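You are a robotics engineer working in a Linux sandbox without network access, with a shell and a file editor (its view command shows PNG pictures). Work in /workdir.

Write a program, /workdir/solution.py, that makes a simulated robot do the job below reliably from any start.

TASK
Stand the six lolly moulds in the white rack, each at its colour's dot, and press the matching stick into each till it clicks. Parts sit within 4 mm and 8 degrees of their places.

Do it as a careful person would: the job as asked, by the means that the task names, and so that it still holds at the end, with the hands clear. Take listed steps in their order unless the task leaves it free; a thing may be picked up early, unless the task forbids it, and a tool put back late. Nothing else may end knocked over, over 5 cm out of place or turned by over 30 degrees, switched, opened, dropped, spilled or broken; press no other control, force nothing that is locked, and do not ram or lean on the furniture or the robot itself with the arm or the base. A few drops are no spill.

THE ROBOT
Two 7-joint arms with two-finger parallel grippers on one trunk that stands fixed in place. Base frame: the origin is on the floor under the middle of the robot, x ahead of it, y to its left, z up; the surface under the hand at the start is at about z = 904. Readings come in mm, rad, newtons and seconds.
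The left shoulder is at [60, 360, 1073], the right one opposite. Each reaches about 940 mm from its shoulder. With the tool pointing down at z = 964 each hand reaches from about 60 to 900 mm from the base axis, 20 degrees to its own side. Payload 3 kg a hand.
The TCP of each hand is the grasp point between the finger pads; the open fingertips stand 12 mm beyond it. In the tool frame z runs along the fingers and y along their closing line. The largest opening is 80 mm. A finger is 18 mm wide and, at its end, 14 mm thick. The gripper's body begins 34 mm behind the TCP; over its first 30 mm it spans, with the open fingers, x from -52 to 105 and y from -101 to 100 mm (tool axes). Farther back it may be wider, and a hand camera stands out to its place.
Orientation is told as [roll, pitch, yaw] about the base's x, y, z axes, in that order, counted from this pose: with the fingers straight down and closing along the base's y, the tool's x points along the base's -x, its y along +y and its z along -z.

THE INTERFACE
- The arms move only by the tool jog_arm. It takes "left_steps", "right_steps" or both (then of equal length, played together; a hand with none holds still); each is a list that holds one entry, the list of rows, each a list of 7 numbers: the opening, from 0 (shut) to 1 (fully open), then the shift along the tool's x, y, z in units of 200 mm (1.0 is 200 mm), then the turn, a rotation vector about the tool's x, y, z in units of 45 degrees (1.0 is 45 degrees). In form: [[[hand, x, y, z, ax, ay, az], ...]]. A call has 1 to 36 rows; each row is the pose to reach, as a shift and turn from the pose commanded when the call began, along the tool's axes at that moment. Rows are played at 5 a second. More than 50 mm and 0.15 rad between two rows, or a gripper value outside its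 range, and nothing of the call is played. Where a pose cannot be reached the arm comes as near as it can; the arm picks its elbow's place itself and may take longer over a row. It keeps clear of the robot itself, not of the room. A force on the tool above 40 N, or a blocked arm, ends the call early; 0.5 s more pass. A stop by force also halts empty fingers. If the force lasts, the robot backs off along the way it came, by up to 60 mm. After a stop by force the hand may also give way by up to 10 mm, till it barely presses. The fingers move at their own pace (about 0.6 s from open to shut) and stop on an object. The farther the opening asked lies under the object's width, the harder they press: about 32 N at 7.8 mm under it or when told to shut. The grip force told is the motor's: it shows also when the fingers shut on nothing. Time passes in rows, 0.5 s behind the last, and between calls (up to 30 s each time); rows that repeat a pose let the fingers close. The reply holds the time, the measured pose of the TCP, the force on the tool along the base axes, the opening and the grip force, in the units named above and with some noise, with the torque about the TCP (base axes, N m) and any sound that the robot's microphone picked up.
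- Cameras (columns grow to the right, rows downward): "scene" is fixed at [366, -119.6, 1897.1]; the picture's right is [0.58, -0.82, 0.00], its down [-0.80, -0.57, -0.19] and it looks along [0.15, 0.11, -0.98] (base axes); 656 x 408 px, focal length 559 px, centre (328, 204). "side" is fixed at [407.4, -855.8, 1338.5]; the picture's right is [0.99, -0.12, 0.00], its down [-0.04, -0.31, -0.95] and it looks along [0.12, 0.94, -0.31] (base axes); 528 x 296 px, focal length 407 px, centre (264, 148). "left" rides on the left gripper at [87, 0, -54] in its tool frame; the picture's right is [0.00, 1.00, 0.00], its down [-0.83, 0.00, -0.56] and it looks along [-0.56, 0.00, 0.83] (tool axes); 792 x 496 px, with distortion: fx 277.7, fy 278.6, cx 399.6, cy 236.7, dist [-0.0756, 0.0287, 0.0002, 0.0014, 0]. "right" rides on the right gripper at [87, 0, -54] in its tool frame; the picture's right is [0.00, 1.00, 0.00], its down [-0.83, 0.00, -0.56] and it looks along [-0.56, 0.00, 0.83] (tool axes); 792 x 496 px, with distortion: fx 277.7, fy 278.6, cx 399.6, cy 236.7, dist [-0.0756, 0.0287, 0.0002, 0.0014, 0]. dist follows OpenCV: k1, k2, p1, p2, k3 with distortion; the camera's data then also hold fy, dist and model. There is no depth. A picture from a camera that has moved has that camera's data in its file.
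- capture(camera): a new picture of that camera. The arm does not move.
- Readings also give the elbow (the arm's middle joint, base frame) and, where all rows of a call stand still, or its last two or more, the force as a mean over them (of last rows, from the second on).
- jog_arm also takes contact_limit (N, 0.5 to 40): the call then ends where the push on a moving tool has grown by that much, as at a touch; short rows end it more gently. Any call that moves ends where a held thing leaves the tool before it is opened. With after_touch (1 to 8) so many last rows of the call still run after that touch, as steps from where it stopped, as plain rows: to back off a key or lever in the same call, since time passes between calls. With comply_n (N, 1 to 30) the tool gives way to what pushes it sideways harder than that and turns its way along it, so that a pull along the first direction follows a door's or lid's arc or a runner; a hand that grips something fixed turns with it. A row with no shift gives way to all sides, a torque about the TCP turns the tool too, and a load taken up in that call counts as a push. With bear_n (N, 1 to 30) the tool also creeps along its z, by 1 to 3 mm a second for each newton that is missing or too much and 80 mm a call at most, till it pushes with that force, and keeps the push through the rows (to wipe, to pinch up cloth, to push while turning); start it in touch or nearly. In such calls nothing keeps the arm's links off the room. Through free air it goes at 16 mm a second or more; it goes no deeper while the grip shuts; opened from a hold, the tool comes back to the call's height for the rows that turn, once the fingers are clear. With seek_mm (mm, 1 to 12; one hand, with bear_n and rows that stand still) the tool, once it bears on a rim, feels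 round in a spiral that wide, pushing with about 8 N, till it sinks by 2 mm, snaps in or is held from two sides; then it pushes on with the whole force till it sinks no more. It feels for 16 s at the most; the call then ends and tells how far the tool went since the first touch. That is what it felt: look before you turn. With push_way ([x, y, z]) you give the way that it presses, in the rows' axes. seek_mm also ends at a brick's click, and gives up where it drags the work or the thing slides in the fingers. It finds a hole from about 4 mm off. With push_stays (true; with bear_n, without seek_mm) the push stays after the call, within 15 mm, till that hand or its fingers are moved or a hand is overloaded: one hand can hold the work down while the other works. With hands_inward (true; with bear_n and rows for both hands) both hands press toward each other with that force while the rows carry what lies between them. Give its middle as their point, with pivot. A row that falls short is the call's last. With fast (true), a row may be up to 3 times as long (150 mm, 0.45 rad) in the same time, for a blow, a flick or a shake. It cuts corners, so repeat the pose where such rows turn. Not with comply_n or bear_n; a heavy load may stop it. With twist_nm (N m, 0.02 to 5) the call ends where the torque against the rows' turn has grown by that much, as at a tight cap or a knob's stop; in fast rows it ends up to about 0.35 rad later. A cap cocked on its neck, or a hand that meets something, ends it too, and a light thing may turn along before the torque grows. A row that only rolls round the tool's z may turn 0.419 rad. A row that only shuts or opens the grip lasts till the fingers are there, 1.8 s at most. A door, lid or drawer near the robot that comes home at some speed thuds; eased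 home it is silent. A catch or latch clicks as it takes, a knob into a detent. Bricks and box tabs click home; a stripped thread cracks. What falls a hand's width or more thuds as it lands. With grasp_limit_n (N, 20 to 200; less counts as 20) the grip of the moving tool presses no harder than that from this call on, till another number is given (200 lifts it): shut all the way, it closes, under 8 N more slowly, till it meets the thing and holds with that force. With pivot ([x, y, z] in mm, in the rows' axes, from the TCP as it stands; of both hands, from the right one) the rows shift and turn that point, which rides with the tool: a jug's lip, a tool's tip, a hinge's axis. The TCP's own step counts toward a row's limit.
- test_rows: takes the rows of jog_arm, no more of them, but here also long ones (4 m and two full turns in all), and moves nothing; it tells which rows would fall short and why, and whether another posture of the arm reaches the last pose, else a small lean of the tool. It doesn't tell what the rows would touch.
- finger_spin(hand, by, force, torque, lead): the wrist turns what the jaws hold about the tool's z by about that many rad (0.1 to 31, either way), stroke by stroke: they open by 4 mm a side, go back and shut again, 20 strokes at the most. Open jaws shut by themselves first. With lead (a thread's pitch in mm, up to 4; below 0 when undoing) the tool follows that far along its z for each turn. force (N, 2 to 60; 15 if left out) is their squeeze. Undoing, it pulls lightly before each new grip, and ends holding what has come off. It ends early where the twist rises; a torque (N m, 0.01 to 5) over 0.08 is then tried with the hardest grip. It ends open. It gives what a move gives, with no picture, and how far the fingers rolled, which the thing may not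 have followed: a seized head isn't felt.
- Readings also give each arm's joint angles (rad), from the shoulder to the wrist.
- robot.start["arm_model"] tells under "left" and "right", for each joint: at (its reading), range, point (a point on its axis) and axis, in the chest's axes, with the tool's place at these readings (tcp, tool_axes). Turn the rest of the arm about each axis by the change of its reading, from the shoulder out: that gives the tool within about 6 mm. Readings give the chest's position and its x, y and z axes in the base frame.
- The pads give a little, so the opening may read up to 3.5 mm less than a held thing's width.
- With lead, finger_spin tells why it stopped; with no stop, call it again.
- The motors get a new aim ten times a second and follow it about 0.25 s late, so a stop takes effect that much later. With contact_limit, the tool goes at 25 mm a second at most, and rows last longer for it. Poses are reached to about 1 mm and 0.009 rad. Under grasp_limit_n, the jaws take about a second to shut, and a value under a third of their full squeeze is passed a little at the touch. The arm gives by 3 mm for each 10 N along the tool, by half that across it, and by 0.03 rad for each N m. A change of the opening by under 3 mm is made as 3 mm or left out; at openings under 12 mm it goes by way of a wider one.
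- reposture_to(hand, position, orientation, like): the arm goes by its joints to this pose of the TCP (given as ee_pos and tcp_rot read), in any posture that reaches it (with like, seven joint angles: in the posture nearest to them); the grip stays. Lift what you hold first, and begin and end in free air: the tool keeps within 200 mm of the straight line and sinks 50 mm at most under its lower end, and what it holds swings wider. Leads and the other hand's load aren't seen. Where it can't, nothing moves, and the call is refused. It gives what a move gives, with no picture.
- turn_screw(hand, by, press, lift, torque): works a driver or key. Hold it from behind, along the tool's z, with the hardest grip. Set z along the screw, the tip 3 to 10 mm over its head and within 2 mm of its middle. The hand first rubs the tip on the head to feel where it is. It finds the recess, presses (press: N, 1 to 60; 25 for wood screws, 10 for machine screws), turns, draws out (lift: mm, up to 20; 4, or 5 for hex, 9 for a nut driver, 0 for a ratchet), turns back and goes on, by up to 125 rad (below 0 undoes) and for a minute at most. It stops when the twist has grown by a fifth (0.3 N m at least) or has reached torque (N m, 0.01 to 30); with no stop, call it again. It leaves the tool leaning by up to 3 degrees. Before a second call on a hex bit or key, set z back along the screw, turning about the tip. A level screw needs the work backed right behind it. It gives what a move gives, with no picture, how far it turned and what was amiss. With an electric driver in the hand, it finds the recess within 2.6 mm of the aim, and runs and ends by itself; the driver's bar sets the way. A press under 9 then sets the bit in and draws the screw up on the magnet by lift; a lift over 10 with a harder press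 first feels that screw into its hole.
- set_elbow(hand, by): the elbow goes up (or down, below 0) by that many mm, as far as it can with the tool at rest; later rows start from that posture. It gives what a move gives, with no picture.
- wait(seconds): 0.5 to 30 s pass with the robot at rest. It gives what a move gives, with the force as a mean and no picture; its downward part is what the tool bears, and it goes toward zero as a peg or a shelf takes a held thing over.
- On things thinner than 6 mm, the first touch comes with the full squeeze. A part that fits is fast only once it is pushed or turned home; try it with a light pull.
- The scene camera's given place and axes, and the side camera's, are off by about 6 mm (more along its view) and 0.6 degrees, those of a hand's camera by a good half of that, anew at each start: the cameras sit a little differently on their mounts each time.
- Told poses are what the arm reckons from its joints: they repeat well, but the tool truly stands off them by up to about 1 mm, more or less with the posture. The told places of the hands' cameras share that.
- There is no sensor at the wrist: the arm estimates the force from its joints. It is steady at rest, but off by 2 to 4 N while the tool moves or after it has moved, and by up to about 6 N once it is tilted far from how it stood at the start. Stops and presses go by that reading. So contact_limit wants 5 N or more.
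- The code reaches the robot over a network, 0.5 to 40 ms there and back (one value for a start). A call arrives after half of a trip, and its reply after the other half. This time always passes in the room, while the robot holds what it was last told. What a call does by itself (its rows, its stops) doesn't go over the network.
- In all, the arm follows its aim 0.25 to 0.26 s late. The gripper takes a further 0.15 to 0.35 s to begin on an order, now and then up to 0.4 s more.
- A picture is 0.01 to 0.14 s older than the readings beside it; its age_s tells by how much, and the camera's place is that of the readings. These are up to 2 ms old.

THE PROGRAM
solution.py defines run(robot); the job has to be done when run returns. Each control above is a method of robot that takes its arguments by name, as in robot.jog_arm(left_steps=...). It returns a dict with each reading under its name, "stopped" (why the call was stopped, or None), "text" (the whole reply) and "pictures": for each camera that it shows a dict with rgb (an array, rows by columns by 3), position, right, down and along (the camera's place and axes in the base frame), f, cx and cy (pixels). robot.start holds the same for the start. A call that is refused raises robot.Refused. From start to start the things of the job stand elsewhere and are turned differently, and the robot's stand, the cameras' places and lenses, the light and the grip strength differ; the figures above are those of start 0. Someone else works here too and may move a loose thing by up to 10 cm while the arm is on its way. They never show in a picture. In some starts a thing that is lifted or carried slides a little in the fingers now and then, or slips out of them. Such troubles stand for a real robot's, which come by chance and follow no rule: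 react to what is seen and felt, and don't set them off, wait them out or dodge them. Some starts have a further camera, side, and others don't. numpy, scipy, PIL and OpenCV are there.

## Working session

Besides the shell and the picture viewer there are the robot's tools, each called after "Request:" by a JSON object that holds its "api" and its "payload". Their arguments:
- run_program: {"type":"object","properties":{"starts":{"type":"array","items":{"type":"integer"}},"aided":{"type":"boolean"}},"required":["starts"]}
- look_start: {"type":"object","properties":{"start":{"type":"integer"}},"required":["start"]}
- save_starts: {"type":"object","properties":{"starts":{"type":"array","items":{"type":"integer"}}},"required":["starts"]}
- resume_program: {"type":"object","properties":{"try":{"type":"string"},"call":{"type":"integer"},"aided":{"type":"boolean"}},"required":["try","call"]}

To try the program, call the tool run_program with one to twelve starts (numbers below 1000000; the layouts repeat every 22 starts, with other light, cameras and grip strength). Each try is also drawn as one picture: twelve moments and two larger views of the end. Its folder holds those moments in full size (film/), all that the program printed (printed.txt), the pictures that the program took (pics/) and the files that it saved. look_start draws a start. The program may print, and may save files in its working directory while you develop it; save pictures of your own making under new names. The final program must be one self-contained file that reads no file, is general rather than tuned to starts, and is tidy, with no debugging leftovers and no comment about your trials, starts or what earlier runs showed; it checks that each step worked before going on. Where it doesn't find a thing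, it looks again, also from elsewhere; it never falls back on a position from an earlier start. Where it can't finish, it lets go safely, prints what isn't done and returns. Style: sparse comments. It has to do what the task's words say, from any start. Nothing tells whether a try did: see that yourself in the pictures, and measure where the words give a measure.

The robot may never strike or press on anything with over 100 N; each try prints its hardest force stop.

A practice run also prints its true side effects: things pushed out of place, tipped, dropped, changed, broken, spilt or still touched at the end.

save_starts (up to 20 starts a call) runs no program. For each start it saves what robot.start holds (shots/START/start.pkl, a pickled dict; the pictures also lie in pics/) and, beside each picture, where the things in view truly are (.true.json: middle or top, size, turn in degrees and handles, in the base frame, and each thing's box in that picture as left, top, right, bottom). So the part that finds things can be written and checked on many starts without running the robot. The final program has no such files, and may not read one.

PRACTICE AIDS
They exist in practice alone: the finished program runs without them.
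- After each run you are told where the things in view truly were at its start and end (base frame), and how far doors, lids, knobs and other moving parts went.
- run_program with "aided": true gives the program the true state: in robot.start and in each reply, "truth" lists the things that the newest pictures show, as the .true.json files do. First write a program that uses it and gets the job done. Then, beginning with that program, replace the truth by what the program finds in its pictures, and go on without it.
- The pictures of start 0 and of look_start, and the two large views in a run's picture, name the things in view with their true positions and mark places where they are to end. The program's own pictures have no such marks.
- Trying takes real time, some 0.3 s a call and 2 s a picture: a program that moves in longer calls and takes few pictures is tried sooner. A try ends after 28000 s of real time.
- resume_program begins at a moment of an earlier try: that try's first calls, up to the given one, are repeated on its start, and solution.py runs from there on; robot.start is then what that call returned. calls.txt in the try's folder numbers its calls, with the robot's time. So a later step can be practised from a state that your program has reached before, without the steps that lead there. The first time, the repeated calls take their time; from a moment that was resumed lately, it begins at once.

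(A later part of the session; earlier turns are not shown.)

Request:
{"api": "run_program", "payload": {"starts": [13,0,2,10], "aided": true}}

```text
start 13: the program ran to its end; ended at 493 s after 236 calls; force stops 0; side effects: none; picture: runs/012_start13/film.png
truly, at the start (base frame, mm): red lolly mould middle [763.0, -22.0, 954.0], turned -90.0 degrees; orange lolly mould middle [763.0, -130.0, 954.0], turned -90.0 degrees; yellow lolly mould middle [758.0, 215.0, 947.0], turned 38.0 degrees; green lolly mould middle [763.0, -76.0, 954.0], turned -90.0 degrees; blue lolly mould middle [763.0, 32.0, 954.0], turned -90.0 degrees; purple lolly mould middle [763.0, 86.0, 954.0], turned -90.0 degrees; red lolly stick middle [534.0, -76.0, 965.0], turned -90.0 degrees; orange lolly stick middle [534.0, 140.0, 965.0], turned -90.0 degrees; yellow lolly stick middle [534.0, -130.0, 965.0], turned -90.0 degrees; green lolly stick middle [534.0, 86.0, 965.0], turned -90.0 degrees; blue lolly stick middle [534.0, -22.0, 965.0], turned -90.0 degrees; purple lolly stick middle [534.0, 32.0, 965.0], turned -90.0 degrees; kitchen scale middle [610.0, -330.0, 913.0], turned -96.0 degrees; kitchen scale tare button middle [519.0, -376.0, 923.0], slid to -0.0 (shut 0.0, open 2.0); mug middle [555.0, -500.0, 951.0], turned -110.0 degrees; measuring jug middle [795.0, -370.0, 976.0], turned 90.0 degrees
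truly, at the end (base frame, mm): red lolly mould middle [656.0, 143.0, 961.0], turned 92.0 degrees; orange lolly mould middle [656.0, 90.0, 961.0], turned -89.0 degrees; yellow lolly mould middle [657.0, 36.0, 961.0], turned 91.0 degrees; green lolly mould middle [658.0, -18.0, 961.0], turned -89.0 degrees; blue lolly mould middle [661.0, -73.0, 961.0], turned -89.0 degrees; purple lolly mould middle [662.0, -127.0, 961.0], turned -89.0 degrees; red lolly stick middle [540.0, -76.0, 965.0], turned -89.0 degrees; orange lolly stick middle [656.0, 90.0, 998.0], turned -88.0 degrees; yellow lolly stick middle [657.0, 37.0, 998.0], turned -88.0 degrees; green lolly stick middle [658.0, -17.0, 998.0], turned -89.0 degrees; blue lolly stick middle [660.0, -72.0, 998.0], turned -89.0 degrees; purple lolly stick middle [662.0, -126.0, 998.0], turned -89.0 degrees; kitchen scale tare button middle [519.0, -376.0, 923.0], slid to -0.0 (shut 0.0, open 2.0); mug middle [555.0, -500.0, 951.0], turned -110.0 degrees; toaster browning dial middle [552.0, 300.0, 942.0], turned to 100.0 degrees (shut 0.0, open 250.0); toaster lever middle [661.0, 330.0, 1030.0], slid to -0.0 (shut 0.0, open 76.0)
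truly, parts that move: kitchen scale tare button slides from 0 (shut) to 2 (open) mm: -0 at the start, -0 to -0 on the way, -0 at the end; toaster lever slides from 0 (shut) to 76 (open) mm: -0 at the start, -0 to -0 on the way, -0 at the end; toaster browning dial turns from 0 (shut) to 250 (open) degrees: 100 at the start, 100 to 100 on the way, 100 at the end; dial turns from 0 (shut) to 355 (open) degrees: 0 at the start, 0 to 0 on the way, 0 at the end; toaster cancel button slides from 0 (shut) to 2 (open) mm: -0 at the start, -0 to -0 on the way, -0 at the end; top drawer slides from 0 (shut) to 475 (open) mm: 0 at the start, 0 to 0 on the way, 0 at the end
246 TROUBLE the right hand did not arrive: stopped in row 19 (right hand): the held thing left the tool; the commanded pose is now the measured one
486 TROUBLE the rack has moved
Not done: red stick, purple stick.
sim 492 real 989 cpu 94

start 0: the program ran to its end; ended at 483 s after 235 calls; force stops 0; side effects: none; picture: runs/012_start0/film.png
truly, at the start (base frame, mm): red lolly mould middle [713.0, -72.0, 954.0], turned -90.0 degrees; orange lolly mould middle [646.0, -247.0, 944.0], turned 146.0 degrees; yellow lolly mould middle [807.0, 76.0, 914.0], turned 103.0 degrees; green lolly mould middle [713.0, -126.0, 954.0], turned -90.0 degrees; blue lolly mould middle [713.0, -18.0, 954.0], turned -90.0 degrees; purple lolly mould middle [676.0, 48.0, 954.0], turned -66.0 degrees; red lolly stick middle [532.0, -149.0, 929.0], turned 15.0 degrees; orange lolly stick middle [531.0, 120.0, 929.0], turned 1.0 degrees; yellow lolly stick middle [447.0, -196.0, 951.0], turned -90.0 degrees; green lolly stick middle [484.0, 36.0, 965.0], turned -90.0 degrees; blue lolly stick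 middle [484.0, -72.0, 965.0], turned -90.0 degrees; purple lolly stick middle [484.0, -18.0, 965.0], turned -90.0 degrees; toaster lever middle [611.0, 280.0, 1030.0], slid to -0.0 (shut 0.0, open 76.0); measuring jug middle [745.0, -420.0, 976.0], turned 90.0 degrees; toaster browning dial middle [502.0, 250.0, 942.0], turned to 100.0 degrees (shut 0.0, open 250.0); kitchen scale middle [560.0, -380.0, 913.0], turned -96.0 degrees
truly, at the end (base frame, mm): red lolly mould middle [603.0, 89.0, 961.0], turned -90.0 degrees; orange lolly mould middle [604.0, 35.0, 961.0], turned -90.0 degrees; yellow lolly mould middle [541.0, -23.0, 974.0], turned -151.0 degrees; green lolly mould middle [604.0, -73.0, 961.0], turned 90.0 degrees; blue lolly mould middle [604.0, -126.0, 961.0], turned -90.0 degrees; purple lolly mould middle [604.0, -180.0, 961.0], turned -90.0 degrees; red lolly stick middle [604.0, 90.0, 999.0], turned 88.0 degrees; orange lolly stick middle [531.0, 120.0, 929.0], turned 1.0 degrees; yellow lolly stick middle [524.0, 10.0, 975.0], turned -151.0 degrees; green lolly stick middle [603.0, -72.0, 998.0], turned -90.0 degrees; blue lolly stick middle [604.0, -126.0, 998.0], turned -91.0 degrees; purple lolly stick middle [604.0, -180.0, 999.0], turned -90.0 degrees; kitchen scale tare button middle [469.0, -426.0, 923.0], slid to -0.0 (shut 0.0, open 2.0); mug middle [505.0, -550.0, 951.0], turned -110.0 degrees; kettle lid middle [621.0, 554.0, 1119.0], turned to -0.0 degrees (shut 0.0, open 82.0); kettle switch middle [524.0, 502.0, 942.0], turned to 0.0 degrees (shut 0.0, open 14.0)
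truly, parts that move: toaster lever slides from 0 (shut) to 76 (open) mm: -0 at the start, -0 to -0 on the way, -0 at the end; toaster browning dial turns from 0 (shut) to 250 (open) degrees: 100 at the start, 100 to 100 on the way, 100 at the end; toaster cancel button slides from 0 (shut) to 2 (open) mm: -0 at the start, -0 to -0 on the way, -0 at the end; dial turns from 0 (shut) to 355 (open) degrees: 0 at the start, 0 to 0 on the way, 0 at the end; kitchen scale tare button slides from 0 (shut) to 2 (open) mm: -0 at the start, -0 to -0 on the way, -0 at the end; kettle lid turns from 0 (shut) to 82 (open) degrees: -0 at the start, -0 to -0 on the way, -0 at the end; kettle switch turns from 0 (shut) to 14 (open) degrees: 0 at the start, 0 to 0 on the way, 0 at the end
418 TROUBLE the red stick is not where it was
480 TROUBLE the right hand did not arrive: None
Not done: red mould, yellow mould, green mould, blue mould, purple mould, red stick, orange stick.
sim 483 real 928 cpu 95

start 2: the program ran to its end; ended at 350 s after 167 calls; force stops 0; side effects: none; picture: runs/012_start2/film.png
truly, at the start (base frame, mm): red lolly mould middle [713.0, -72.0, 954.0], turned -90.0 degrees; orange lolly mould middle [713.0, -180.0, 954.0], turned -90.0 degrees; yellow lolly mould middle [713.0, 90.0, 954.0], turned -90.0 degrees; green lolly mould middle [713.0, -126.0, 954.0], turned -90.0 degrees; blue lolly mould middle [713.0, -18.0, 954.0], turned -90.0 degrees; purple lolly mould middle [713.0, 36.0, 954.0], turned -90.0 degrees; red lolly stick middle [525.0, -126.0, 929.0], turned -174.0 degrees; orange lolly stick middle [522.0, 123.0, 929.0], turned -123.0 degrees; yellow lolly stick middle [441.0, -196.0, 951.0], turned -165.0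 degrees; green lolly stick middle [528.0, 37.0, 929.0], turned 176.0 degrees; blue lolly stick middle [484.0, -72.0, 965.0], turned -90.0 degrees; purple lolly stick middle [484.0, -18.0, 965.0], turned -90.0 degrees; kitchen scale middle [560.0, -380.0, 913.0], turned -96.0 degrees; toaster lever middle [611.0, 280.0, 1030.0], slid to -0.0 (shut 0.0, open 76.0); kitchen scale tare button middle [469.0, -426.0, 923.0], slid to -0.0 (shut 0.0, open 2.0); measuring jug middle [745.0, -420.0, 976.0], turned 90.0 degrees
truly, at the end (base frame, mm): red lolly mould middle [604.0, 90.0, 961.0], turned -90.0 degrees; orange lolly mould middle [605.0, 37.0, 961.0], turned -88.0 degrees; yellow lolly mould middle [605.0, -18.0, 961.0], turned -90.0 degrees; green lolly mould middle [604.0, -72.0, 961.0], turned -90.0 degrees; blue lolly mould middle [603.0, -126.0, 961.0], turned -90.0 degrees; purple lolly mould middle [605.0, -179.0, 961.0], turned -91.0 degrees; red lolly stick middle [286.0, -123.0, 919.0], turned -37.0 degrees; orange lolly stick middle [330.0, 76.0, 919.0], turned 41.0 degrees; yellow lolly stick middle [441.0, -196.0, 951.0], turned -165.0 degrees; green lolly stick middle [528.0, 37.0, 929.0], turned 176.0 degrees; blue lolly stick middle [603.0, -125.0, 999.0], turned -90.0 degrees; purple lolly stick middle [522.0, -195.0, 937.0], turned -121.0 degrees; kitchen scale tare button middle [469.0, -426.0, 923.0], slid to -0.0 (shut 0.0, open 2.0); mug middle [505.0, -550.0, 951.0], turned -110.0 degrees; kettle lid middle [621.0, 555.0, 1119.0], turned to -0.0 degrees (shut 0.0, open 82.0); kettle switch middle [523.0, 503.0, 942.0], turned to 0.0 degrees (shut 0.0, open 14.0)
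truly, parts that move: toaster lever slides from 0 (shut) to 76 (open) mm: -0 at the start, -0 to -0 on the way, -0 at the end; kitchen scale tare button slides from 0 (shut) to 2 (open) mm: -0 at the start, -0 to -0 on the way, -0 at the end; toaster browning dial turns from 0 (shut) to 250 (open) degrees: 100 at the start, 100 to 100 on the way, 100 at the end; dial turns from 0 (shut) to 355 (open) degrees: 0 at the start, 0 to 0 on the way, 0 at the end; kettle lid turns from 0 (shut) to 82 (open) degrees: -0 at the start, -0 to -0 on the way, -0 at the end; kettle switch turns from 0 (shut) to 14 (open) degrees: 0 at the start, 0 to 0 on the way, 0 at the end; toaster cancel button slides from 0 (shut) to 2 (open) mm: -0 at the start, -0 to -0 on the way, -0 at the end
78 TROUBLE the left hand did not arrive: stopped in row 25 (left hand): the held thing left the tool; the commanded pose is now the measured one
346 TROUBLE the right hand did not arrive: stopped in row 8 (right hand): the held thing left the tool; the commanded pose is now the measured one
Not done: red stick, orange stick, yellow stick, green stick, purple stick.
sim 350 real 632 cpu 57

start 10: the program ran to its end; ended at 963 s after 472 calls; force stops 0; side effects: none; picture: runs/012_start10/film.png
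truly, at the start (base frame, mm): red lolly mould middle [763.0, -122.0, 954.0], turned -90.0 degrees; orange lolly mould middle [763.0, -230.0, 954.0], turned -90.0 degrees; yellow lolly mould middle [724.0, 105.0, 944.0], turned 177.0 degrees; green lolly mould middle [763.0, -176.0, 954.0], turned -90.0 degrees; blue lolly mould middle [763.0, -68.0, 954.0], turned -90.0 degrees; purple lolly mould middle [763.0, -14.0, 954.0], turned -90.0 degrees; red lolly stick middle [534.0, -176.0, 965.0], turned -90.0 degrees; orange lolly stick middle [528.0, 116.0, 919.0], turned 108.0 degrees; yellow lolly stick middle [541.0, -318.0, 924.0], turned 179.0 degrees; green lolly stick middle [350.0, -93.0, 919.0], turned 6.0 degrees; blue lolly stick middle [534.0, -122.0, 965.0], turned -90.0 degrees; purple lolly stick middle [534.0, -68.0, 965.0], turned -90.0 degrees; toaster lever middle [661.0, 230.0, 1030.0], slid to -0.0 (shut 0.0, open 76.0); toaster middle [692.0, 230.0, 999.0], turned -90.0 degrees; toaster browning dial middle [552.0, 200.0, 942.0], turned to 100.0 degrees (shut 0.0, open 250.0); toaster cancel button middle [555.0, 260.0, 942.0], slid to -0.0 (shut 0.0, open 2.0)
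truly, at the end (base frame, mm): red lolly mould middle [653.0, 37.0, 961.0], turned -90.0 degrees; orange lolly mould middle [652.0, -17.0, 961.0], turned -89.0 degrees; yellow lolly mould middle [652.0, -71.0, 961.0], turned -90.0 degrees; green lolly mould middle [652.0, -124.0, 961.0], turned 90.0 degrees; blue lolly mould middle [653.0, -178.0, 961.0], turned -90.0 degrees; purple lolly mould middle [654.0, -232.0, 961.0], turned -90.0 degrees; red lolly stick middle [653.0, 38.0, 998.0], turned -90.0 degrees; orange lolly stick middle [653.0, -17.0, 999.0], turned 90.0 degrees; yellow lolly stick middle [652.0, -72.0, 999.0], turned -90.0 degrees; green lolly stick middle [653.0, -124.0, 998.0], turned -91.0 degrees; blue lolly stick middle [653.0, -178.0, 998.0], turned -90.0 degrees; purple lolly stick middle [654.0, -232.0, 998.0], turned -90.0 degrees; kitchen scale tare button middle [519.0, -476.0, 923.0], slid to -0.0 (shut 0.0, open 2.0); kettle switch middle [573.0, 453.0, 942.0], turned to 0.0 degrees (shut 0.0, open 14.0); kettle lid middle [671.0, 505.0, 1119.0], turned to -0.0 degrees (shut 0.0, open 82.0); mug middle [555.0, -600.0, 951.0], turned -110.0 degrees
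truly, parts that move: toaster lever slides from 0 (shut) to 76 (open) mm: -0 at the start, -0 to -0 on the way, -0 at the end; toaster browning dial turns from 0 (shut) to 250 (open) degrees: 100 at the start, 100 to 100 on the way, 100 at the end; toaster cancel button slides from 0 (shut) to 2 (open) mm: -0 at the start, -0 to -0 on the way, -0 at the end; kitchen scale tare button slides from 0 (shut) to 2 (open) mm: -0 at the start, -0 to -0 on the way, -0 at the end; kettle switch turns from 0 (shut) to 14 (open) degrees: 0 at the start, 0 to 0 on the way, 0 at the end; kettle lid turns from 0 (shut) to 82 (open) degrees: -0 at the start, -0 to -0 on the way, -0 at the end; dial turns from 0 (shut) to 355 (open) degrees: 0 at the start, 0 to 0 on the way, 0 at the end; top drawer slides from 0 (shut) to 475 (open) mm: 0 at the start, 0 to 0 on the way, 0 at the end
425 TROUBLE the green mould is not where it was
Not done: yellow mould, green mould, blue mould, red stick, orange stick, purple stick.
sim 962 real 1745 cpu 215
```

```bash
cd /workdir && ls && ls runs | tail -20 && wc -l src/*.py && cat dev/lg.sh
```

```text
dev
pics
runs
shots
solution.py
src
start0
v
009_start6
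009_start7
009_start8
009_start9
010_start14
010_start15
010_start16
010_start17
010_start18
010_start19
010_start20
010_start21
011_start0
011_start10
011_start13
011_start2
012_start0
012_start10
012_start13
012_start2
   97 src/a_core.py
  203 src/b_shapes.py
  292 src/c_view.py
  242 src/c_wparts.py
   99 src/d_arm.py
  170 src/e_motion.py
  119 src/f_plan.py
  327 src/g_job.py
   45 src/z_debug.py
 1594 total
#!/bin/bash
grep -v '^      \.' /workdir/runs/$1/log.txt | awk '/true err/{sub(/true err/,"T"); printf " |%s", $0; next}{printf "\n%s", $0}' | sed 's/  */ /g; s/\[ /[/g' | cut -c1-${2:-150}
```

```bash
cd /workdir && cat src/g_job.py
```

```text
# ---------------------------------------------------------------- the job

SURVEY = np.array([(60, 148, 212, 0, 0, -1.57), (95, 90, 205, 0, 0, 0),
                   (-25, 105, 215, 0, 0, 0.95), (-190, 130, 250, 0, 0.3, 0)])
UNSEEN = boxes((-380, 260, -340, 340, 0, 150))
ROUNDS, TRIES = 14, 9
# Where a part's foot may be instead (mm across and along the fingers' closing line), likeliest first.
FEELS = ((0, 0), (-3.5, 0), (3.5, 0), (0, 2.5), (0, -2.5), (-7, 0), (7, 0))
Load = collections.namedtuple('Load', 'part hand hold width')


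def other(hand):
    return HANDS[hand == 'left']


def carried(load, margin=0.0):
    return gripper(load.width) + load.part.shape.solids.at(inv(load.hold)).grown(margin)


def cheapest(picks):
    return picks[0].cost if picks else np.inf


class Job:
    def __init__(self, robot):
        self.body, self.scene, self.load = Body(robot), None, None

    def planner(self, scene=None):
        return Planner(scene or self.scene, self.body.arms, self.body.random)

    def world(self, hand, without=None):
        return self.body.solids(other(hand)) + self.scene.surfaces() + self.scene.obstacles(without)

    def go(self, hand, poses, solids, world, speed=1.0, opening=None):
        """Move to the first pose, if there is a free way and the arm can go on through the others."""
        arm = self.body.arms[hand]
        self.body.straighten(hand, solids, world)
        way = self.body.route(hand, self.body.joints(hand), poses[0], solids, world)
        if way is None or not np.isfinite(arm.track(way[1], poses[None])[1]).all():
            return False
        self.body.follow(hand, way[0], speed, opening)
        return True

    def park(self, hand):
        home = self.body.arms[hand].home
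        if apart(self.body.tool(hand), home)[0] > 20 and not self.go(hand, home[None], gripper(80), self.world(hand), opening=80):
            raise Trouble('the %s hand has no free way back' % hand)

    # ---- looking

    def find_kitchen(self):
        body = self.body
        rack = find_rack([body.view(name, picture) for name, picture in body.state['pictures'].items()])
        crowd = boxes((420, 1000, -900, 900, 0, COUNTER_HEIGHT + 225), (620, 1000, -900, 900, COUNTER_HEIGHT + 500, 3000))
        for hand, offset in itertools.product(HANDS * 2, ((130, -330), (130, -500), (0, 0))):
            if rack is None:
                goal = shifted(body.arms[hand].home, (offset[0], offset[1] * body.arms[hand].side, 0))
                self.go(hand, goal[None], gripper(80), crowd + body.solids(other(hand)))
                rack = find_rack([body.look(hand), body.look('scene')])
        self.scene = None if rack is None else Scene(rack)

    def look_round(self, hand, spots):
        """Pictures from above the counter, each taken as near its spot as the arm gets."""
        arm, views = self.body.arms[hand], []
        world = self.world(hand)
        if gripper(80).at(self.body.tool(hand)).clearance(UNSEEN.at(self.scene.kitchen), 9) > 8:
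            world = world + UNSEEN.at(self.scene.kitchen)
        for spot in spots:
            T = self.scene.kitchen @ from_swing(spot * np.tile((1, arm.side), 3))
            goals = shifted(T, np.outer(np.arange(0, 200, 15), unit((arm.points[0] - T[:3, 3]) * (1, 1, 0))))
            joints, strain = arm.reach(goals, arm.rest)
            room = np.minimum(gripper(80).at(goals).clearance(world, 20), arm.solids(joints).clearance(world, 20))
            if any(self.go(hand, goal[None], gripper(80), world, opening=80) for goal in goals[(strain < 0.8) & (room > 8)][:2]):
                views.append(self.body.look(hand))
        return views

    def survey(self):
        """Look at everything with both hands, and bring the scene up to date."""
        scene, first = self.scene, self.scene.slots is None
        spots = SURVEY + (not first) * self.body.random.uniform(-1, 1, SURVEY.shape) * (25, 20, 0, 0, 0, 0.2)
        self.park('right')
        views = self.look_round('left', spots)
        self.park('left')
        views.append(self.body.look('scene'))
        views += self.look_round('right', spots[::-1])
        if first:
            scene.study_rack(views)
        elif not scene.follow_rack(views):
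            rack = find_rack(views)
            if rack is None or not scene.follow_rack(views, rack, (12, 8, 5, 3, 1.5, 1)):
                raise Trouble('the rack is not to be seen')
        if scene.slots is None:
            raise Trouble('the dots cannot be told apart')
        scene.locate(views)
        for part in scene.parts:
            part.tries += 2 * (part.T is None)
        note(self, 'survey', scene.rack[:3, 3], [p.name for p in scene.parts if p.T is None])  #D
        keep(self, 'survey', views)  #D

    def check(self, part, view):
        """See that the rack and the other parts are still where they were."""
        scene = self.scene
        keep(self, 'check', [view], part, part.T)  #D
        if not scene.follow_rack([view]):
            raise Trouble('the rack has moved')
        for neighbour in scene.parts:
            if neighbour is not part and neighbour.T is not None and not neighbour.doubted and scene.missing(neighbour, view):
                neighbour.doubted = True
                raise Trouble('the %s has moved' % neighbour.name)

    def look_at_load(self, play=0.0):
        """Correct the hold by a picture; `play` (rad) is how far the part may have turned as the fingers shut."""
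        part, hand, hold, _ = self.load
        view = self.body.look(hand)
        fit = self.scene.in_hand(part, view.tool @ inv(hold), view, play)
        note(self, '  hand %.2f %d' % fit[1:], offset(inv(hold), inv(view.tool) @ fit.T))  #D
        keep(self, 'hand', [view], part, fit.T)  #D
        if fit.agreement < 0.3:
            raise Trouble('the %s does not show in the hand' % part.name)
        self.load, part.T = self.load._replace(hold=inv(fit.T) @ view.tool), fit.T
        try:
            self.check(part, view)
        finally:
            part.T = None

    # ---- handling

    def approach(self, part, picks):
        """Bring a hand over the part for the best pick that it can get to."""
        for pick in picks[:10]:
            hand = pick.hand
            self.park(other(hand))
            world = self.world(hand)
            height = clear_height(pick.tool, pick.slant, gripper(pick.opening), world)
            way = withdrawn(pick.tool, np.array([height, 14, 0]), pick.slant)
            if self.go(hand, way, gripper(pick.opening) + fingers(self.body.gap(hand)), world, opening=pick.opening):
                note(self, 'take', part.name, hand, 'cost %.1f' % pick.cost, desc(pick.tool), pick.hold[:3, 3], 'w', pick.width, 'op %.0f' % pick.opening)  #D
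                return pick
        raise Trouble('there is no free way to the %s' % part.name)

    def take(self, part, picks):
        body, scene = self.body, self.scene
        for _ in range(3):
            pick, planned = self.approach(part, picks), part.T
            hand, view = pick.hand, body.look(pick.hand)
            fit = scene.measure(part, view)
            note(self, '  hover %.2f %d' % fit[1:], offset(part.T, fit.T))  #D
            keep(self, 'hover', [view], part, fit.T)  #D
            if fit.agreement < 0.35:
                raise Trouble('the %s is not where it was' % part.name)
            part.T = fit.T
            self.check(part, view)
            distance, angle = apart(planned, part.T)
            if distance < 5 and angle < 0.1:
                break
            picks = self.planner().picks(part, 4)
        tool = part.T @ inv(planned) @ pick.tool
        if body.descend(hand, tool, 8, pick.slant) > 4:
            raise Trouble('the fingers met something on the way to the %s' % part.name)
        if body.state['stopped']:
            body.aims[hand] = raised(body.tool(hand), 1)
        body.grip(hand, 0)
        note(self, '  gap', body.gap(hand))  #D
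        if body.gap(hand) < max(1.5, pick.width - 8):
            raise Trouble('the fingers missed the %s' % part.name)
        steady = apart(part.T @ pick.hold, tool)[1] < 0.02 and part.shape.ups(part.T)[:, 2].max() > np.cos(0.06)
        self.load, part.T = Load(part, hand, pick.hold, pick.width), None
        body.rise(hand, clear_height(tool, pick.slant, carried(self.load, 4), self.world(hand)), pick.slant)
        self.look_at_load(0.0 if steady else 0.08)

    def bring(self, to_goal):
        """Carry the load to above a place for it; gives the part's pose at that place and whether it is its goal."""
        load, world = self.load, self.world(self.load.hand)
        for put in self.planner().puts(*load, to_goal)[:12]:
            height = clear_height(put.tool, 0, carried(load, 4), world)
            if self.go(load.hand, raised(put.tool, np.array([height, 14, 0])), carried(load, 4), world, 0.7):
                note(self, '  put', 'goal' if put.final else 'stop', 'cost %.1f' % put.cost, desc(put.tool), (put.tool @ inv(load.hold))[:3, 3])  #D
                return put.tool @ inv(load.hold), put.final
        raise Trouble('there is no free way with the %s' % load.part.name)

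    def press(self, hand, seat):
        """Push down to the seat and a little beyond, until it clicks; gives the height left to go."""
        self.body.clicked = False
        for heights, force in (((19, 14, 10, 7, 4, 2, 0, -2, -4), 28), ((-5, -6.5, -8, -9.5, -11), 20)):
            self.body.creep(hand, raised(seat, np.array(heights)), force)
            left = (self.body.tool(hand) - seat)[2, 3]
            note(self, '  press %.1f' % left, self.body.state[hand + '_wrist_force'], self.body.clicked)  #D
            if self.body.clicked or self.body.state['stopped']:
                break
        return left

    def insert(self, place):
        """Put the load into its slot or its mould, feeling for the opening if it lands on the rim."""
        body, (part, hand, hold, _) = self.body, self.load
        lever, hop = hold[2, 3] - part.shape.corners[:, 2].min(), 0
        for across, along in FEELS:
            seat = place @ hold @ pose((0, along, 0), turn(-across / lever * EY))
            if part.shape is MOULD:
                left, hop = body.descend(hand, raised(seat, -3), 7, hop=hop) - 3, 5
                note(self, '  lowered %.1f' % left, across, along, body.state[hand + '_wrist_force'])  #D
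                if left < 20:
                    return True
            elif body.descend(hand, raised(seat, 25), 8, hop=hop) > 3:
                hop = 5
            else:
                left, hop, part.clicked = self.press(hand, seat), 20, body.clicked
                if part.clicked or left < 3:
                    return True
        return False

    def let_go(self):
        body, (part, hand, hold, width) = self.body, self.load
        if body.state[hand + '_wrist_force'][2] > 6:
            body.play(hand, raised(body.tool(hand), 0.5)[None])
        body.grip(hand, max(width, body.gap(hand)) + SPARE)
        self.load = None
        body.rise(hand, clear_height(body.aims[hand], 0, gripper(body.opening[hand]), self.world(hand)), speed=0.5)

    def put(self, to_goal):
        body, scene, (part, hand) = self.body, self.scene, self.load[:2]
        for attempt in range(4):
            place, final = self.bring(to_goal)
            rack, planned = scene.rack, self.load.hold
            self.look_at_load()
            distance, angle = apart(planned, self.load.hold)
            if (distance > 5 or angle > 0.12) and attempt < 3:
                continue
            above = body.aims[hand][2, 3]
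            if final:
                place = scene.rack @ inv(rack) @ place
                to_goal = down = self.insert(place)
            else:
                down = body.descend(hand, raised(place @ self.load.hold, -4), 7) < 14
            if down:
                part.T = place
                return self.let_go()
            body.rise(hand, above - body.aims[hand][2, 3])
        raise Trouble('the %s would not go down' % part.name)

    def ready(self, part):
        """Moulds come first; a stick's turn comes when no mould is left to try."""
        return part.shape is MOULD or (self.scene.in_place(self.scene.partner(part))
                                       and not any(p.shape is MOULD for p in self.waiting(lost=True)))

    def waiting(self, lost=False):
        return [part for part in self.scene.parts
                if not self.scene.done(part) and part.tries < TRIES and (lost or part.T is not None)]

    def advance(self, part, picks):
        """Take the part to its goal, or to the free counter if its turn has not come."""
        while picks and part.tries < TRIES:
            part.tries += 1
            self.take(part, picks)
            self.put(self.ready(part))
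            picks = self.ready(part) and not self.scene.in_place(part) and self.planner().picks(part, 2)

    def pressing(self, part):
        """The picks for a part, if it will be harder to take once the others are in the rack."""
        if RACK.at(self.scene.rack).distance(part.T[None, :3, 3])[0] > 130:
            return []
        later = copy.deepcopy(self.scene, {id(thing): thing for thing in (MOULD, STICK, part)})
        for p in later.parts:
            if p is not part and (p.shape is MOULD or part.shape is STICK):
                p.T = later.goal(p)
        now, then = self.planner(), self.planner(later)
        now.tables = then.tables
        cost, picks = cheapest(then.picks(part, 2)), now.picks(part, 2)
        note(self, 'pressing?', part.name, '%.1f %.1f' % (cheapest(picks), cost))  #D
        return picks if cheapest(picks) + 2 < cost else []

    def easiest(self):
        planner, parts = self.planner(), list(filter(self.ready, self.waiting()))
        for effort, some, most in ((0, [p for p in parts if p.T[2, 2] > 0.97], 6), (2, parts, np.inf), (12, parts, np.inf)):
            picks, part = min(((planner.picks(part, effort), part) for part in some),
                              key=lambda option: cheapest(option[0]), default=([], None))
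            if cheapest(picks) < most:
                return part, picks
        return None

    def work(self):
        for part in self.waiting():
            if part.T[2, 2] < 0.97:
                self.advance(part, self.pressing(part))
        for part, picks in iter(self.easiest, None):
            self.advance(part, picks)

    def recover(self):
        """Get the hands empty and clear of everything."""
        body = self.body
        for hand in HANDS:
            body.aims[hand] = body.tool(hand)
            if self.load and self.load.hand == hand and body.gap(hand) > 1.5:
                with contextlib.suppress(Trouble):
                    body.rise(hand, clear_height(body.aims[hand], 0, carried(self.load, 4), self.world(hand)))
                    self.bring(False)
                body.descend(hand, raised(body.aims[hand], COUNTER_HEIGHT - body.aims[hand][2, 3]), 7)
                self.let_go()
            elif gripper(body.gap(hand)).at(body.aims[hand]).clearance(self.world(hand), 20) < 15:
                body.grip(hand, max(body.opening[hand], body.gap(hand) + 6))
                body.rise(hand, clear_height(body.aims[hand], 0, gripper(body.opening[hand]), self.world(hand)))
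        self.load = None


def run(robot):
    job, troubled = Job(robot), False
    job.find_kitchen()
    if job.scene is None:
        return print('Not done: the rack was not found.')
    for _ in range(ROUNDS):
        try:
            if troubled:
                job.recover()
            troubled = False
            job.survey()
            if not job.waiting(lost=True):
                break
            job.work()
        except Trouble as trouble:
            troubled = True
            note(job, 'TROUBLE', trouble)  #D
            if DEBUG_STOP(job): break  #D
    for hand in HANDS:
        with contextlib.suppress(Trouble):
            job.park(hand)
    undone = [part.name for part in job.scene.parts if not job.scene.done(part)]
    print('Not done: %s.' % ', '.join(undone) if undone else 'All six moulds stand in the rack with their sticks in.')
    finish(job)  #D
```

```bash
cd /workdir && cat src/c_wparts.py src/z_debug.py
```

```text
# ---------------------------------------------------------------- the parts

VOXEL = 4.0
FREE, LEVEL = (30, 30, 30, 0.5, 0.5, 0.5), (5, 5, 0.3, 0.005, 0.005, 0.2)


def colour_clouds(views, solids, points):
    """For each colour, the points that have it in nearly all pictures which show them."""
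    labels = np.full((len(views), len(points)), -1, np.int8)
    for view, row in zip(views, labels):
        tints = np.stack([cv2.dilate(tint, np.ones((2, 2))) for tint in view.tints])
        pixels = view.project(points)
        seen = view.inside(pixels)
        column, line = np.round(pixels[seen]).astype(int).T
        row[seen] = np.where(tints.max(0) > 0.5, tints.argmax(0), 6)[line, column]
    hits = np.stack([(labels == colour).sum(0) for colour in range(6)])
    some = np.flatnonzero(hits.max(0) >= 2)
    some = some[solids.distance(points[some]) > 1]
    labels, points = labels[:, some], points[some]
    for view, row in zip(views, labels):
        row[~view.shows(points, solids)] = -1
    clouds = []
    for colour in range(6):
        hit = (labels == colour).sum(0)
        miss = (labels == 6).sum(0) + 0.3 * ((labels >= 0) & (labels < 6) & (labels != colour)).sum(0)
        evidence = hit / (hit + 2 * miss + 0.7)
        clouds.append((points[(evidence > 0.5) & (hit >= 2)], evidence[(evidence > 0.5) & (hit >= 2)]))
    return clouds


def heaps(points, evidence):
    """The connected heaps among grid points, strongest first."""
    if not len(points):
        return []
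    cells = np.round((points - points.min(0)) / VOXEL).astype(int)
    filled = np.zeros(cells.max(0) + 1, bool)
    filled[tuple(cells.T)] = True
    label = ndimage.label(filled, np.ones((3, 3, 3)))[0][tuple(cells.T)]
    mass = np.bincount(label, evidence - 0.45)
    return [(points[label == k], evidence[label == k]) for k in np.argsort(-mass)[:4] if mass[k] > 10]


def guesses(shape, points, evidence):
    """Unlike poses in which the shape fills the heap and leaves little of it around."""
    weights = (evidence - 0.45) ** 2
    middle = np.average(points, 0, weights)
    corner = np.round((middle - points[0]) / VOXEL) * VOXEL + points[0] - 30 * VOXEL
    cells = np.round((points - corner) / VOXEL).astype(int)
    within = ((cells >= 0) & (cells <= 60)).all(1)
    volume = np.zeros((61, 61, 61), np.float32)
    volume[tuple(cells[within].T)] = evidence[within] ** 2
    strides, shifts = np.array([61 * 61, 61, 1]), grid(*[np.arange(-3, 4)] * 3).reshape(-1, 3)
    shifts = shifts[norm(shifts) < 3.5]
    long = np.linalg.eigh(np.cov(points.T, aweights=weights))[1][:, 2]
    ways = unit(np.random.default_rng(0).normal(size=(260, 3)))
    ways = np.vstack([ways[np.abs(ways @ long) > 0.8], long, -long])
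    leaning = (frame(ways, (0.6, 0.8, 0.01))[:, None] @ about(EZ, np.arange(0, 180, 22.5))).reshape(-1, 3, 3)
    for R in (leaning, shape.lying(slice(None), 10)):
        score = 0
        for probes, sign in ((shape.core, 1), (shape.shell, -1)):
            cells = np.round((probes - shape.core.mean(0)) @ R.transpose(0, 2, 1) / VOXEL).astype(int) + 30
            score = score + sign * volume.ravel()[(cells @ strides)[..., None] + shifts @ strides].mean(1)
        poses = pose(corner + (30 + shifts[score.argmax(1)]) * VOXEL - R @ shape.core.mean(0), R)
        score = score.max(1)
        for _ in range(3):
            best = poses[score.argmax()]
            score[(R[:, :, 2] @ best[:3, 2] > 0.85) & (np.abs(R[:, :, 0] @ best[:3, 0]) > 0.8)] = -9
            yield best


def near_rim(view, T):
    """The edge behind which a close camera looks into the dark of a mould."""
    ends = apply(T, [(0, 0, 40), (0, 0, -40)])
    toward = view.pose[:3, 3] - ends[0]
    if norm(toward) > 170 or unit(toward) @ T[:3, 2] < 0.15:
        return np.zeros((0, 3)), np.zeros((0, 2))
    points, normals = outline(view, [MOUTH], T, 2)
    near = normals @ unit(np.diff(view.project(ends), axis=0)[0]) > 0.6
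    return points[near], normals[near]


def best_of(fits):
    return max(fits, key=lambda fit: fit.agreement, default=Fit(None, 0.0, 0))


class Part:
    def __init__(self, shape, colour):
        self.shape, self.colour, self.name = shape, colour, '%s %s' % (COLOURS[colour], shape.name)
        self.T, self.clicked, self.doubted, self.tries = None, False, False, 0

    def solids(self):
        return boxes() if self.T is None else self.shape.solids.at(self.T)


class Scene:
    """What is known of the counter and the things on it."""

    def __init__(self, rack):
        self.rack, self.kitchen, self.slots = rack, rack @ inv(RACK_ON_BOARD), None
        self.parts = [Part(shape, colour) for shape in (MOULD, STICK) for colour in range(6)]

    def partner(self, part):
        return self.parts[self.parts.index(part) - 6]

    def surfaces(self):
        return SURFACES.at(self.kitchen)

    def things(self, without=None):
        return sum((part.solids() for part in self.parts if part is not without), (NEIGHBOURS + HOLDERS).at(self.kitchen))

    def obstacles(self, without=None):
        return self.things(without) + RACK.at(self.rack)

    def goal(self, part):
        return self.rack @ pose((0, SLOT_Y[self.slots[part.colour]], part.shape.height), about(EZ, 90))

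    def in_place(self, part):
        if part.T is None:
            return False
        distance, angle = apart(self.goal(part), np.stack([part.T, part.T @ HALF_TURN]))
        return distance[0] < 4 and angle.min() < np.radians(8)

    def done(self, part):
        return self.in_place(part) and (part.shape is MOULD or part.clicked)

    def study_rack(self, views):
        """Measure the cameras on the rack, and read its dots."""
        self.rack = calibrate(views, self.rack, self.things())
        self.kitchen = self.rack @ inv(RACK_ON_BOARD)
        balance_white(views, self.rack, self.things())
        self.slots = read_dots(views, self.rack, self.things())

    def follow_rack(self, views, start=None, reaches=(5, 3, 1.5, 1)):
        """Update the rack's pose, and that of the parts in it; false if it is not where it should show."""
        start, solids = self.rack if start is None else start, self.things()
        fit = refine(lambda T, reach: [edges for view in views for edges in rack_edges(view, T, solids, reach)],
                     start, (reaches[0], reaches[0], 0.01, 1e-4, 1e-4, reaches[0] / 200), start, reaches)
        if fit.agreement > 0.4 and fit.seen > 40:
            for part in filter(self.in_place, self.parts):
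                part.T = fit.T @ inv(self.rack) @ part.T
            self.rack = fit.T
        return fit.agreement > 0.25 or fit.seen < 80

    def fit(self, part, T, views, spread=FREE, axes=None, reaches=(6, 4, 2, 2)):
        solids, alike = self.obstacles(part), self.partner(part).solids()

        def edges_at(now, reach):
            found = []
            for view in views:
                eye, lines = view.pose[:3, 3], [(*outline(view, part.shape.pieces, now, 4), view.tints[part.colour], 16)]
                if part.shape is MOULD:
                    lines.append((*near_rim(view, now), view.darkness, 0))
                for points, normals, belongs, run in lines:
                    shown = view.shows(points, solids) & ~alike.hide(eye, 2 * points - eye)
                    if shown.sum() >= 6:
                        found.append(Edges(view, points[shown], normals[shown], belongs, reach, run))
            return found

        return refine(edges_at, T, spread, pose(T[:3, 3]) if axes is None else axes, reaches)

    def missing(self, part, view):
        """Whether the picture shows the part's place without its colour."""
        points = apply(part.T, part.shape.core)
        points = points[view.shows(points, self.obstacles(part).grown(5)) & view.inside(view.project(points), 30)]
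        return len(points) > 40 and sample(view.tints[part.colour], view.project(points)).mean() < 0.04

    def measure(self, part, view):
        """The part's pose from one close picture; it still rests as it did, but may have shifted or turned."""
        spread = (3, 3, 0.5, 0.012, 0.012, 0.08)
        best = self.fit(part, part.T, [view], spread, reaches=(4, 3, 2, 1.5))
        starts = (shifted(pose(part.T[:3, 3], about(EZ, angle) @ part.T[:3, :3]), (x, y, 0))
                  for x, y, angle in itertools.product((-9, 0, 9), (-9, 0, 9), (-18, 0, 18)))
        moved = best_of(self.fit(part, T, [view], spread) for T in starts if best.agreement < 0.62)
        return moved if moved.agreement > best.agreement + 0.14 else best

    def in_hand(self, part, T, view, play):
        """The pose of the held part. Gloss can hide its far end, so a slide or a turn needs clear evidence."""
        def fit(start, shift, angle):
            return self.fit(part, start, [view], (shift, 0.4, shift, 0.01 + play / 2, angle, 0.01 + play), view.tool,
                            (2 * shift + 1, shift + 1, 2, 1.5))

        down = unit(view.tool[:3, :3] @ (-view.tool[2, :3] * (1, 0, 1)) + 1e-6)
        best = fit(T, 1 + 10 * play, 0.01 + play)
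        for angles, drops, margin in (([0], (5, 11, 17, 23, 30), 0.08), ((-45, -30, -16, -7, 7, 16, 30, 45), (0, 9, 19), 0.17 - play)):
            if best.agreement < 0.7:
                turned = view.tool @ pose(R=about(EY, angles)) @ inv(view.tool) @ T
                found = best_of(fit(shifted(start, drop * down), 3, 0.01 if len(angles) == 1 else 0.08)
                                for start in turned for drop in drops)
                best = found if found.agreement > best.agreement + margin else best
        return best

    def settled(self, part, fit, views):
        """The fit, bettered by letting the part rest as it would on a level surface, if the pictures agree."""
        ups = part.shape.ups(fit.T)
        up = ups[ups[:, 2].argmax()]
        if up[2] < np.cos(np.radians(12)):
            return fit
        T = pose(fit.T[:3, 3], turn(np.cross(up, EZ)) @ fit.T[:3, :3])
        gap = self.surfaces().distance(apply(T, part.shape.corners)).min()
        lands = gap < (3.5 if T[2, 2] > 0.9 else 10)
        resting = self.fit(part, raised(T, -gap * lands), views, LEVEL[:2] + (0.3 if lands else 3,) + LEVEL[3:])
        return resting if resting.agreement > fit.agreement - (0.12 if gap < -1.5 else 0.04) else fit

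    def plausible(self, part, fit):
        if fit.agreement < 0.4 or fit.seen < 30:
            return False
        corners, partner = apply(fit.T, part.shape.corners), self.partner(part)
        sunk = -NEIGHBOURS.at(self.kitchen).distance(apply(fit.T, part.shape.core)).min()
        borne = (self.surfaces() + self.obstacles(part)).distance(corners).min() < 8
        return borne and sunk < 10 and (partner.T is None or norm(partner.T[:3, 3] - fit.T[:3, 3]) > 18)

    def search(self, part, heap, views):
        best = best_of(self.fit(part, T, views, reaches=(9, 7, 4, 2)) for T in guesses(part.shape, *heap))
        if best.agreement < 0.25:
            return best
        turns = np.array([np.eye(3), about(EX, 180), about(EZ, 45), about(EZ, 90), about(EZ, 135)])
        return self.settled(part, best_of(self.fit(part, T, views) for T in best.T @ pose(R=turns)), views)

    def locate(self, views):
        """Confirm the parts whose poses are known, and search for the others."""
        self.confirm(views, 0.45)
        if all(part.T is not None for part in self.parts):
            return
        points = grid(np.arange(-380, 300, VOXEL), np.arange(-440, 440, VOXEL), np.arange(3, 145, VOXEL))
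        clouds = colour_clouds(views, self.obstacles(), points.reshape(-1, 3) + self.kitchen[:3, 3])
        for least in (0.55, 0.4):
            for part in self.parts:
                if part.T is None:
                    points, evidence = clouds[part.colour]
                    free = (self.obstacles() + self.partner(part).solids().grown(4)).distance(points) > 1
                    fits = (self.search(part, heap, views) for heap in heaps(points[free], evidence[free]))
                    best = best_of(fit for fit in fits if self.plausible(part, fit))
                    part.T = best.T if best.agreement > least else None
        self.confirm(views, 0.35)

    def confirm(self, views, least):
        for part in self.parts:
            if part.T is not None:
                fit = self.settled(part, self.fit(part, part.T, views, (8, 8, 8, 0.2, 0.2, 0.2)), views)
                part.T = fit.T if fit.agreement > least else None




import pickle, time
np.set_printoptions(precision=1, suppress=True, linewidth=200)
LOG, KEPT, T0, TROUBLES = [], [], time.time(), []
def note(job, *a):
    line = '%d %s' % (job.body.state['time'], ' '.join(str(x) for x in a))
    LOG.append(line)
    open('log.txt', 'a').write(line + '\n')
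    if a[0] in ('TROUBLE', 'moved?'): print(line[:200])
def trace(body, hand, rows, options):
    s = body.state
    body.calls = getattr(body, 'calls', 0) + 1
    open('log.txt', 'a').write('      . %.1f %s n%d %s e%s F%s g%.1f %s %s\n' % (s['time'], hand[0], len(rows), rows[-1][:3, 3].round(), (body.tool(hand) - rows[-1])[:3, 3], np.array(s[hand + '_wrist_force']), body.gap(hand), (s['stopped'] or '')[:90], s.get('heard') or ('' if isinstance(options, dict) else np.abs(options).max().round(2))))
def trace_posture(body, hand, ideal, room, sway):
    open('log.txt', 'a').write('      . drift %.2f room %.0f sway %.0f\n' % (np.abs(ideal - body.joints(hand)).max(), room, sway))
def desc(T):
    s = to_swing(T); return 'tilt %.0f yaw %.0f' % (np.degrees(norm(s[3:5])), np.degrees(s[5]))
def offset(A, B):
    return np.r_[B[:3, 3] - A[:3, 3], np.degrees(rotvec(B[:3, :3] @ A[:3, :3].T))]
def keep(job, kind, views, part=None, T=None):
    sc = job.scene
    rec = dict(kind=kind, time=job.body.state['time'], part=part and sc.parts.index(part), T=T, rack=sc.rack, kitchen=sc.kitchen, slots=sc.slots,
               parts=[p.T for p in sc.parts], load=job.load and (job.load.hand, job.load.hold, job.load.width),
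               truth=TRUTH.copy(), state={k: v for k, v in job.body.state.items() if k not in ('pictures', 'text', 'arm_model')},
               views=[] if kind == 'check' else [dict(name=v.name, jpg=cv2.imencode('.png', v.rgb)[1] if False else cv2.imencode('.jpg', v.rgb[..., ::-1], [cv2.IMWRITE_JPEG_QUALITY, 97, cv2.IMWRITE_JPEG_SAMPLING_FACTOR, 0x111111])[1], gap=v.gap, told=v.told, focal=v.focal, centre=v.centre, dist=v.dist,
                           offset=v.mount.offset, white=v.mount.white, robot=(v.robot.T, v.robot.half, v.robot.radius)) for v in views])
    if part is not None and part.name in TRUTH and kind != 'check':
        t = TRUTH[part.name]; open('log.txt', 'a').write('        true err %s tilt %.0f/%s\n' % (T[:3, 3] - t['centre'], np.degrees(np.arccos(np.clip(T[2, 2], -1, 1))), t.get('tilt')))
    with open('kept.pkl', 'ab') as f: pickle.dump(rec, f)
def DEBUG_STOP(job):
    TROUBLES.append(1); return len(TROUBLES) >= MAXT
def finish(job):
    print('sim %d real %d cpu %d' % (job.body.state['time'], time.time() - T0, time.process_time()))
MAXT = 2
TRUTH = {}
_run = run
def run(robot):
    class Spy:
        def __getattr__(self, name): return getattr(robot, name)
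        def capture(self, camera):
            r = robot.capture(camera=camera)
            for t in r.get('truth', []): TRUTH[t['name'].replace('lolly ', '')] = t
            return r
    _run(Spy())
```

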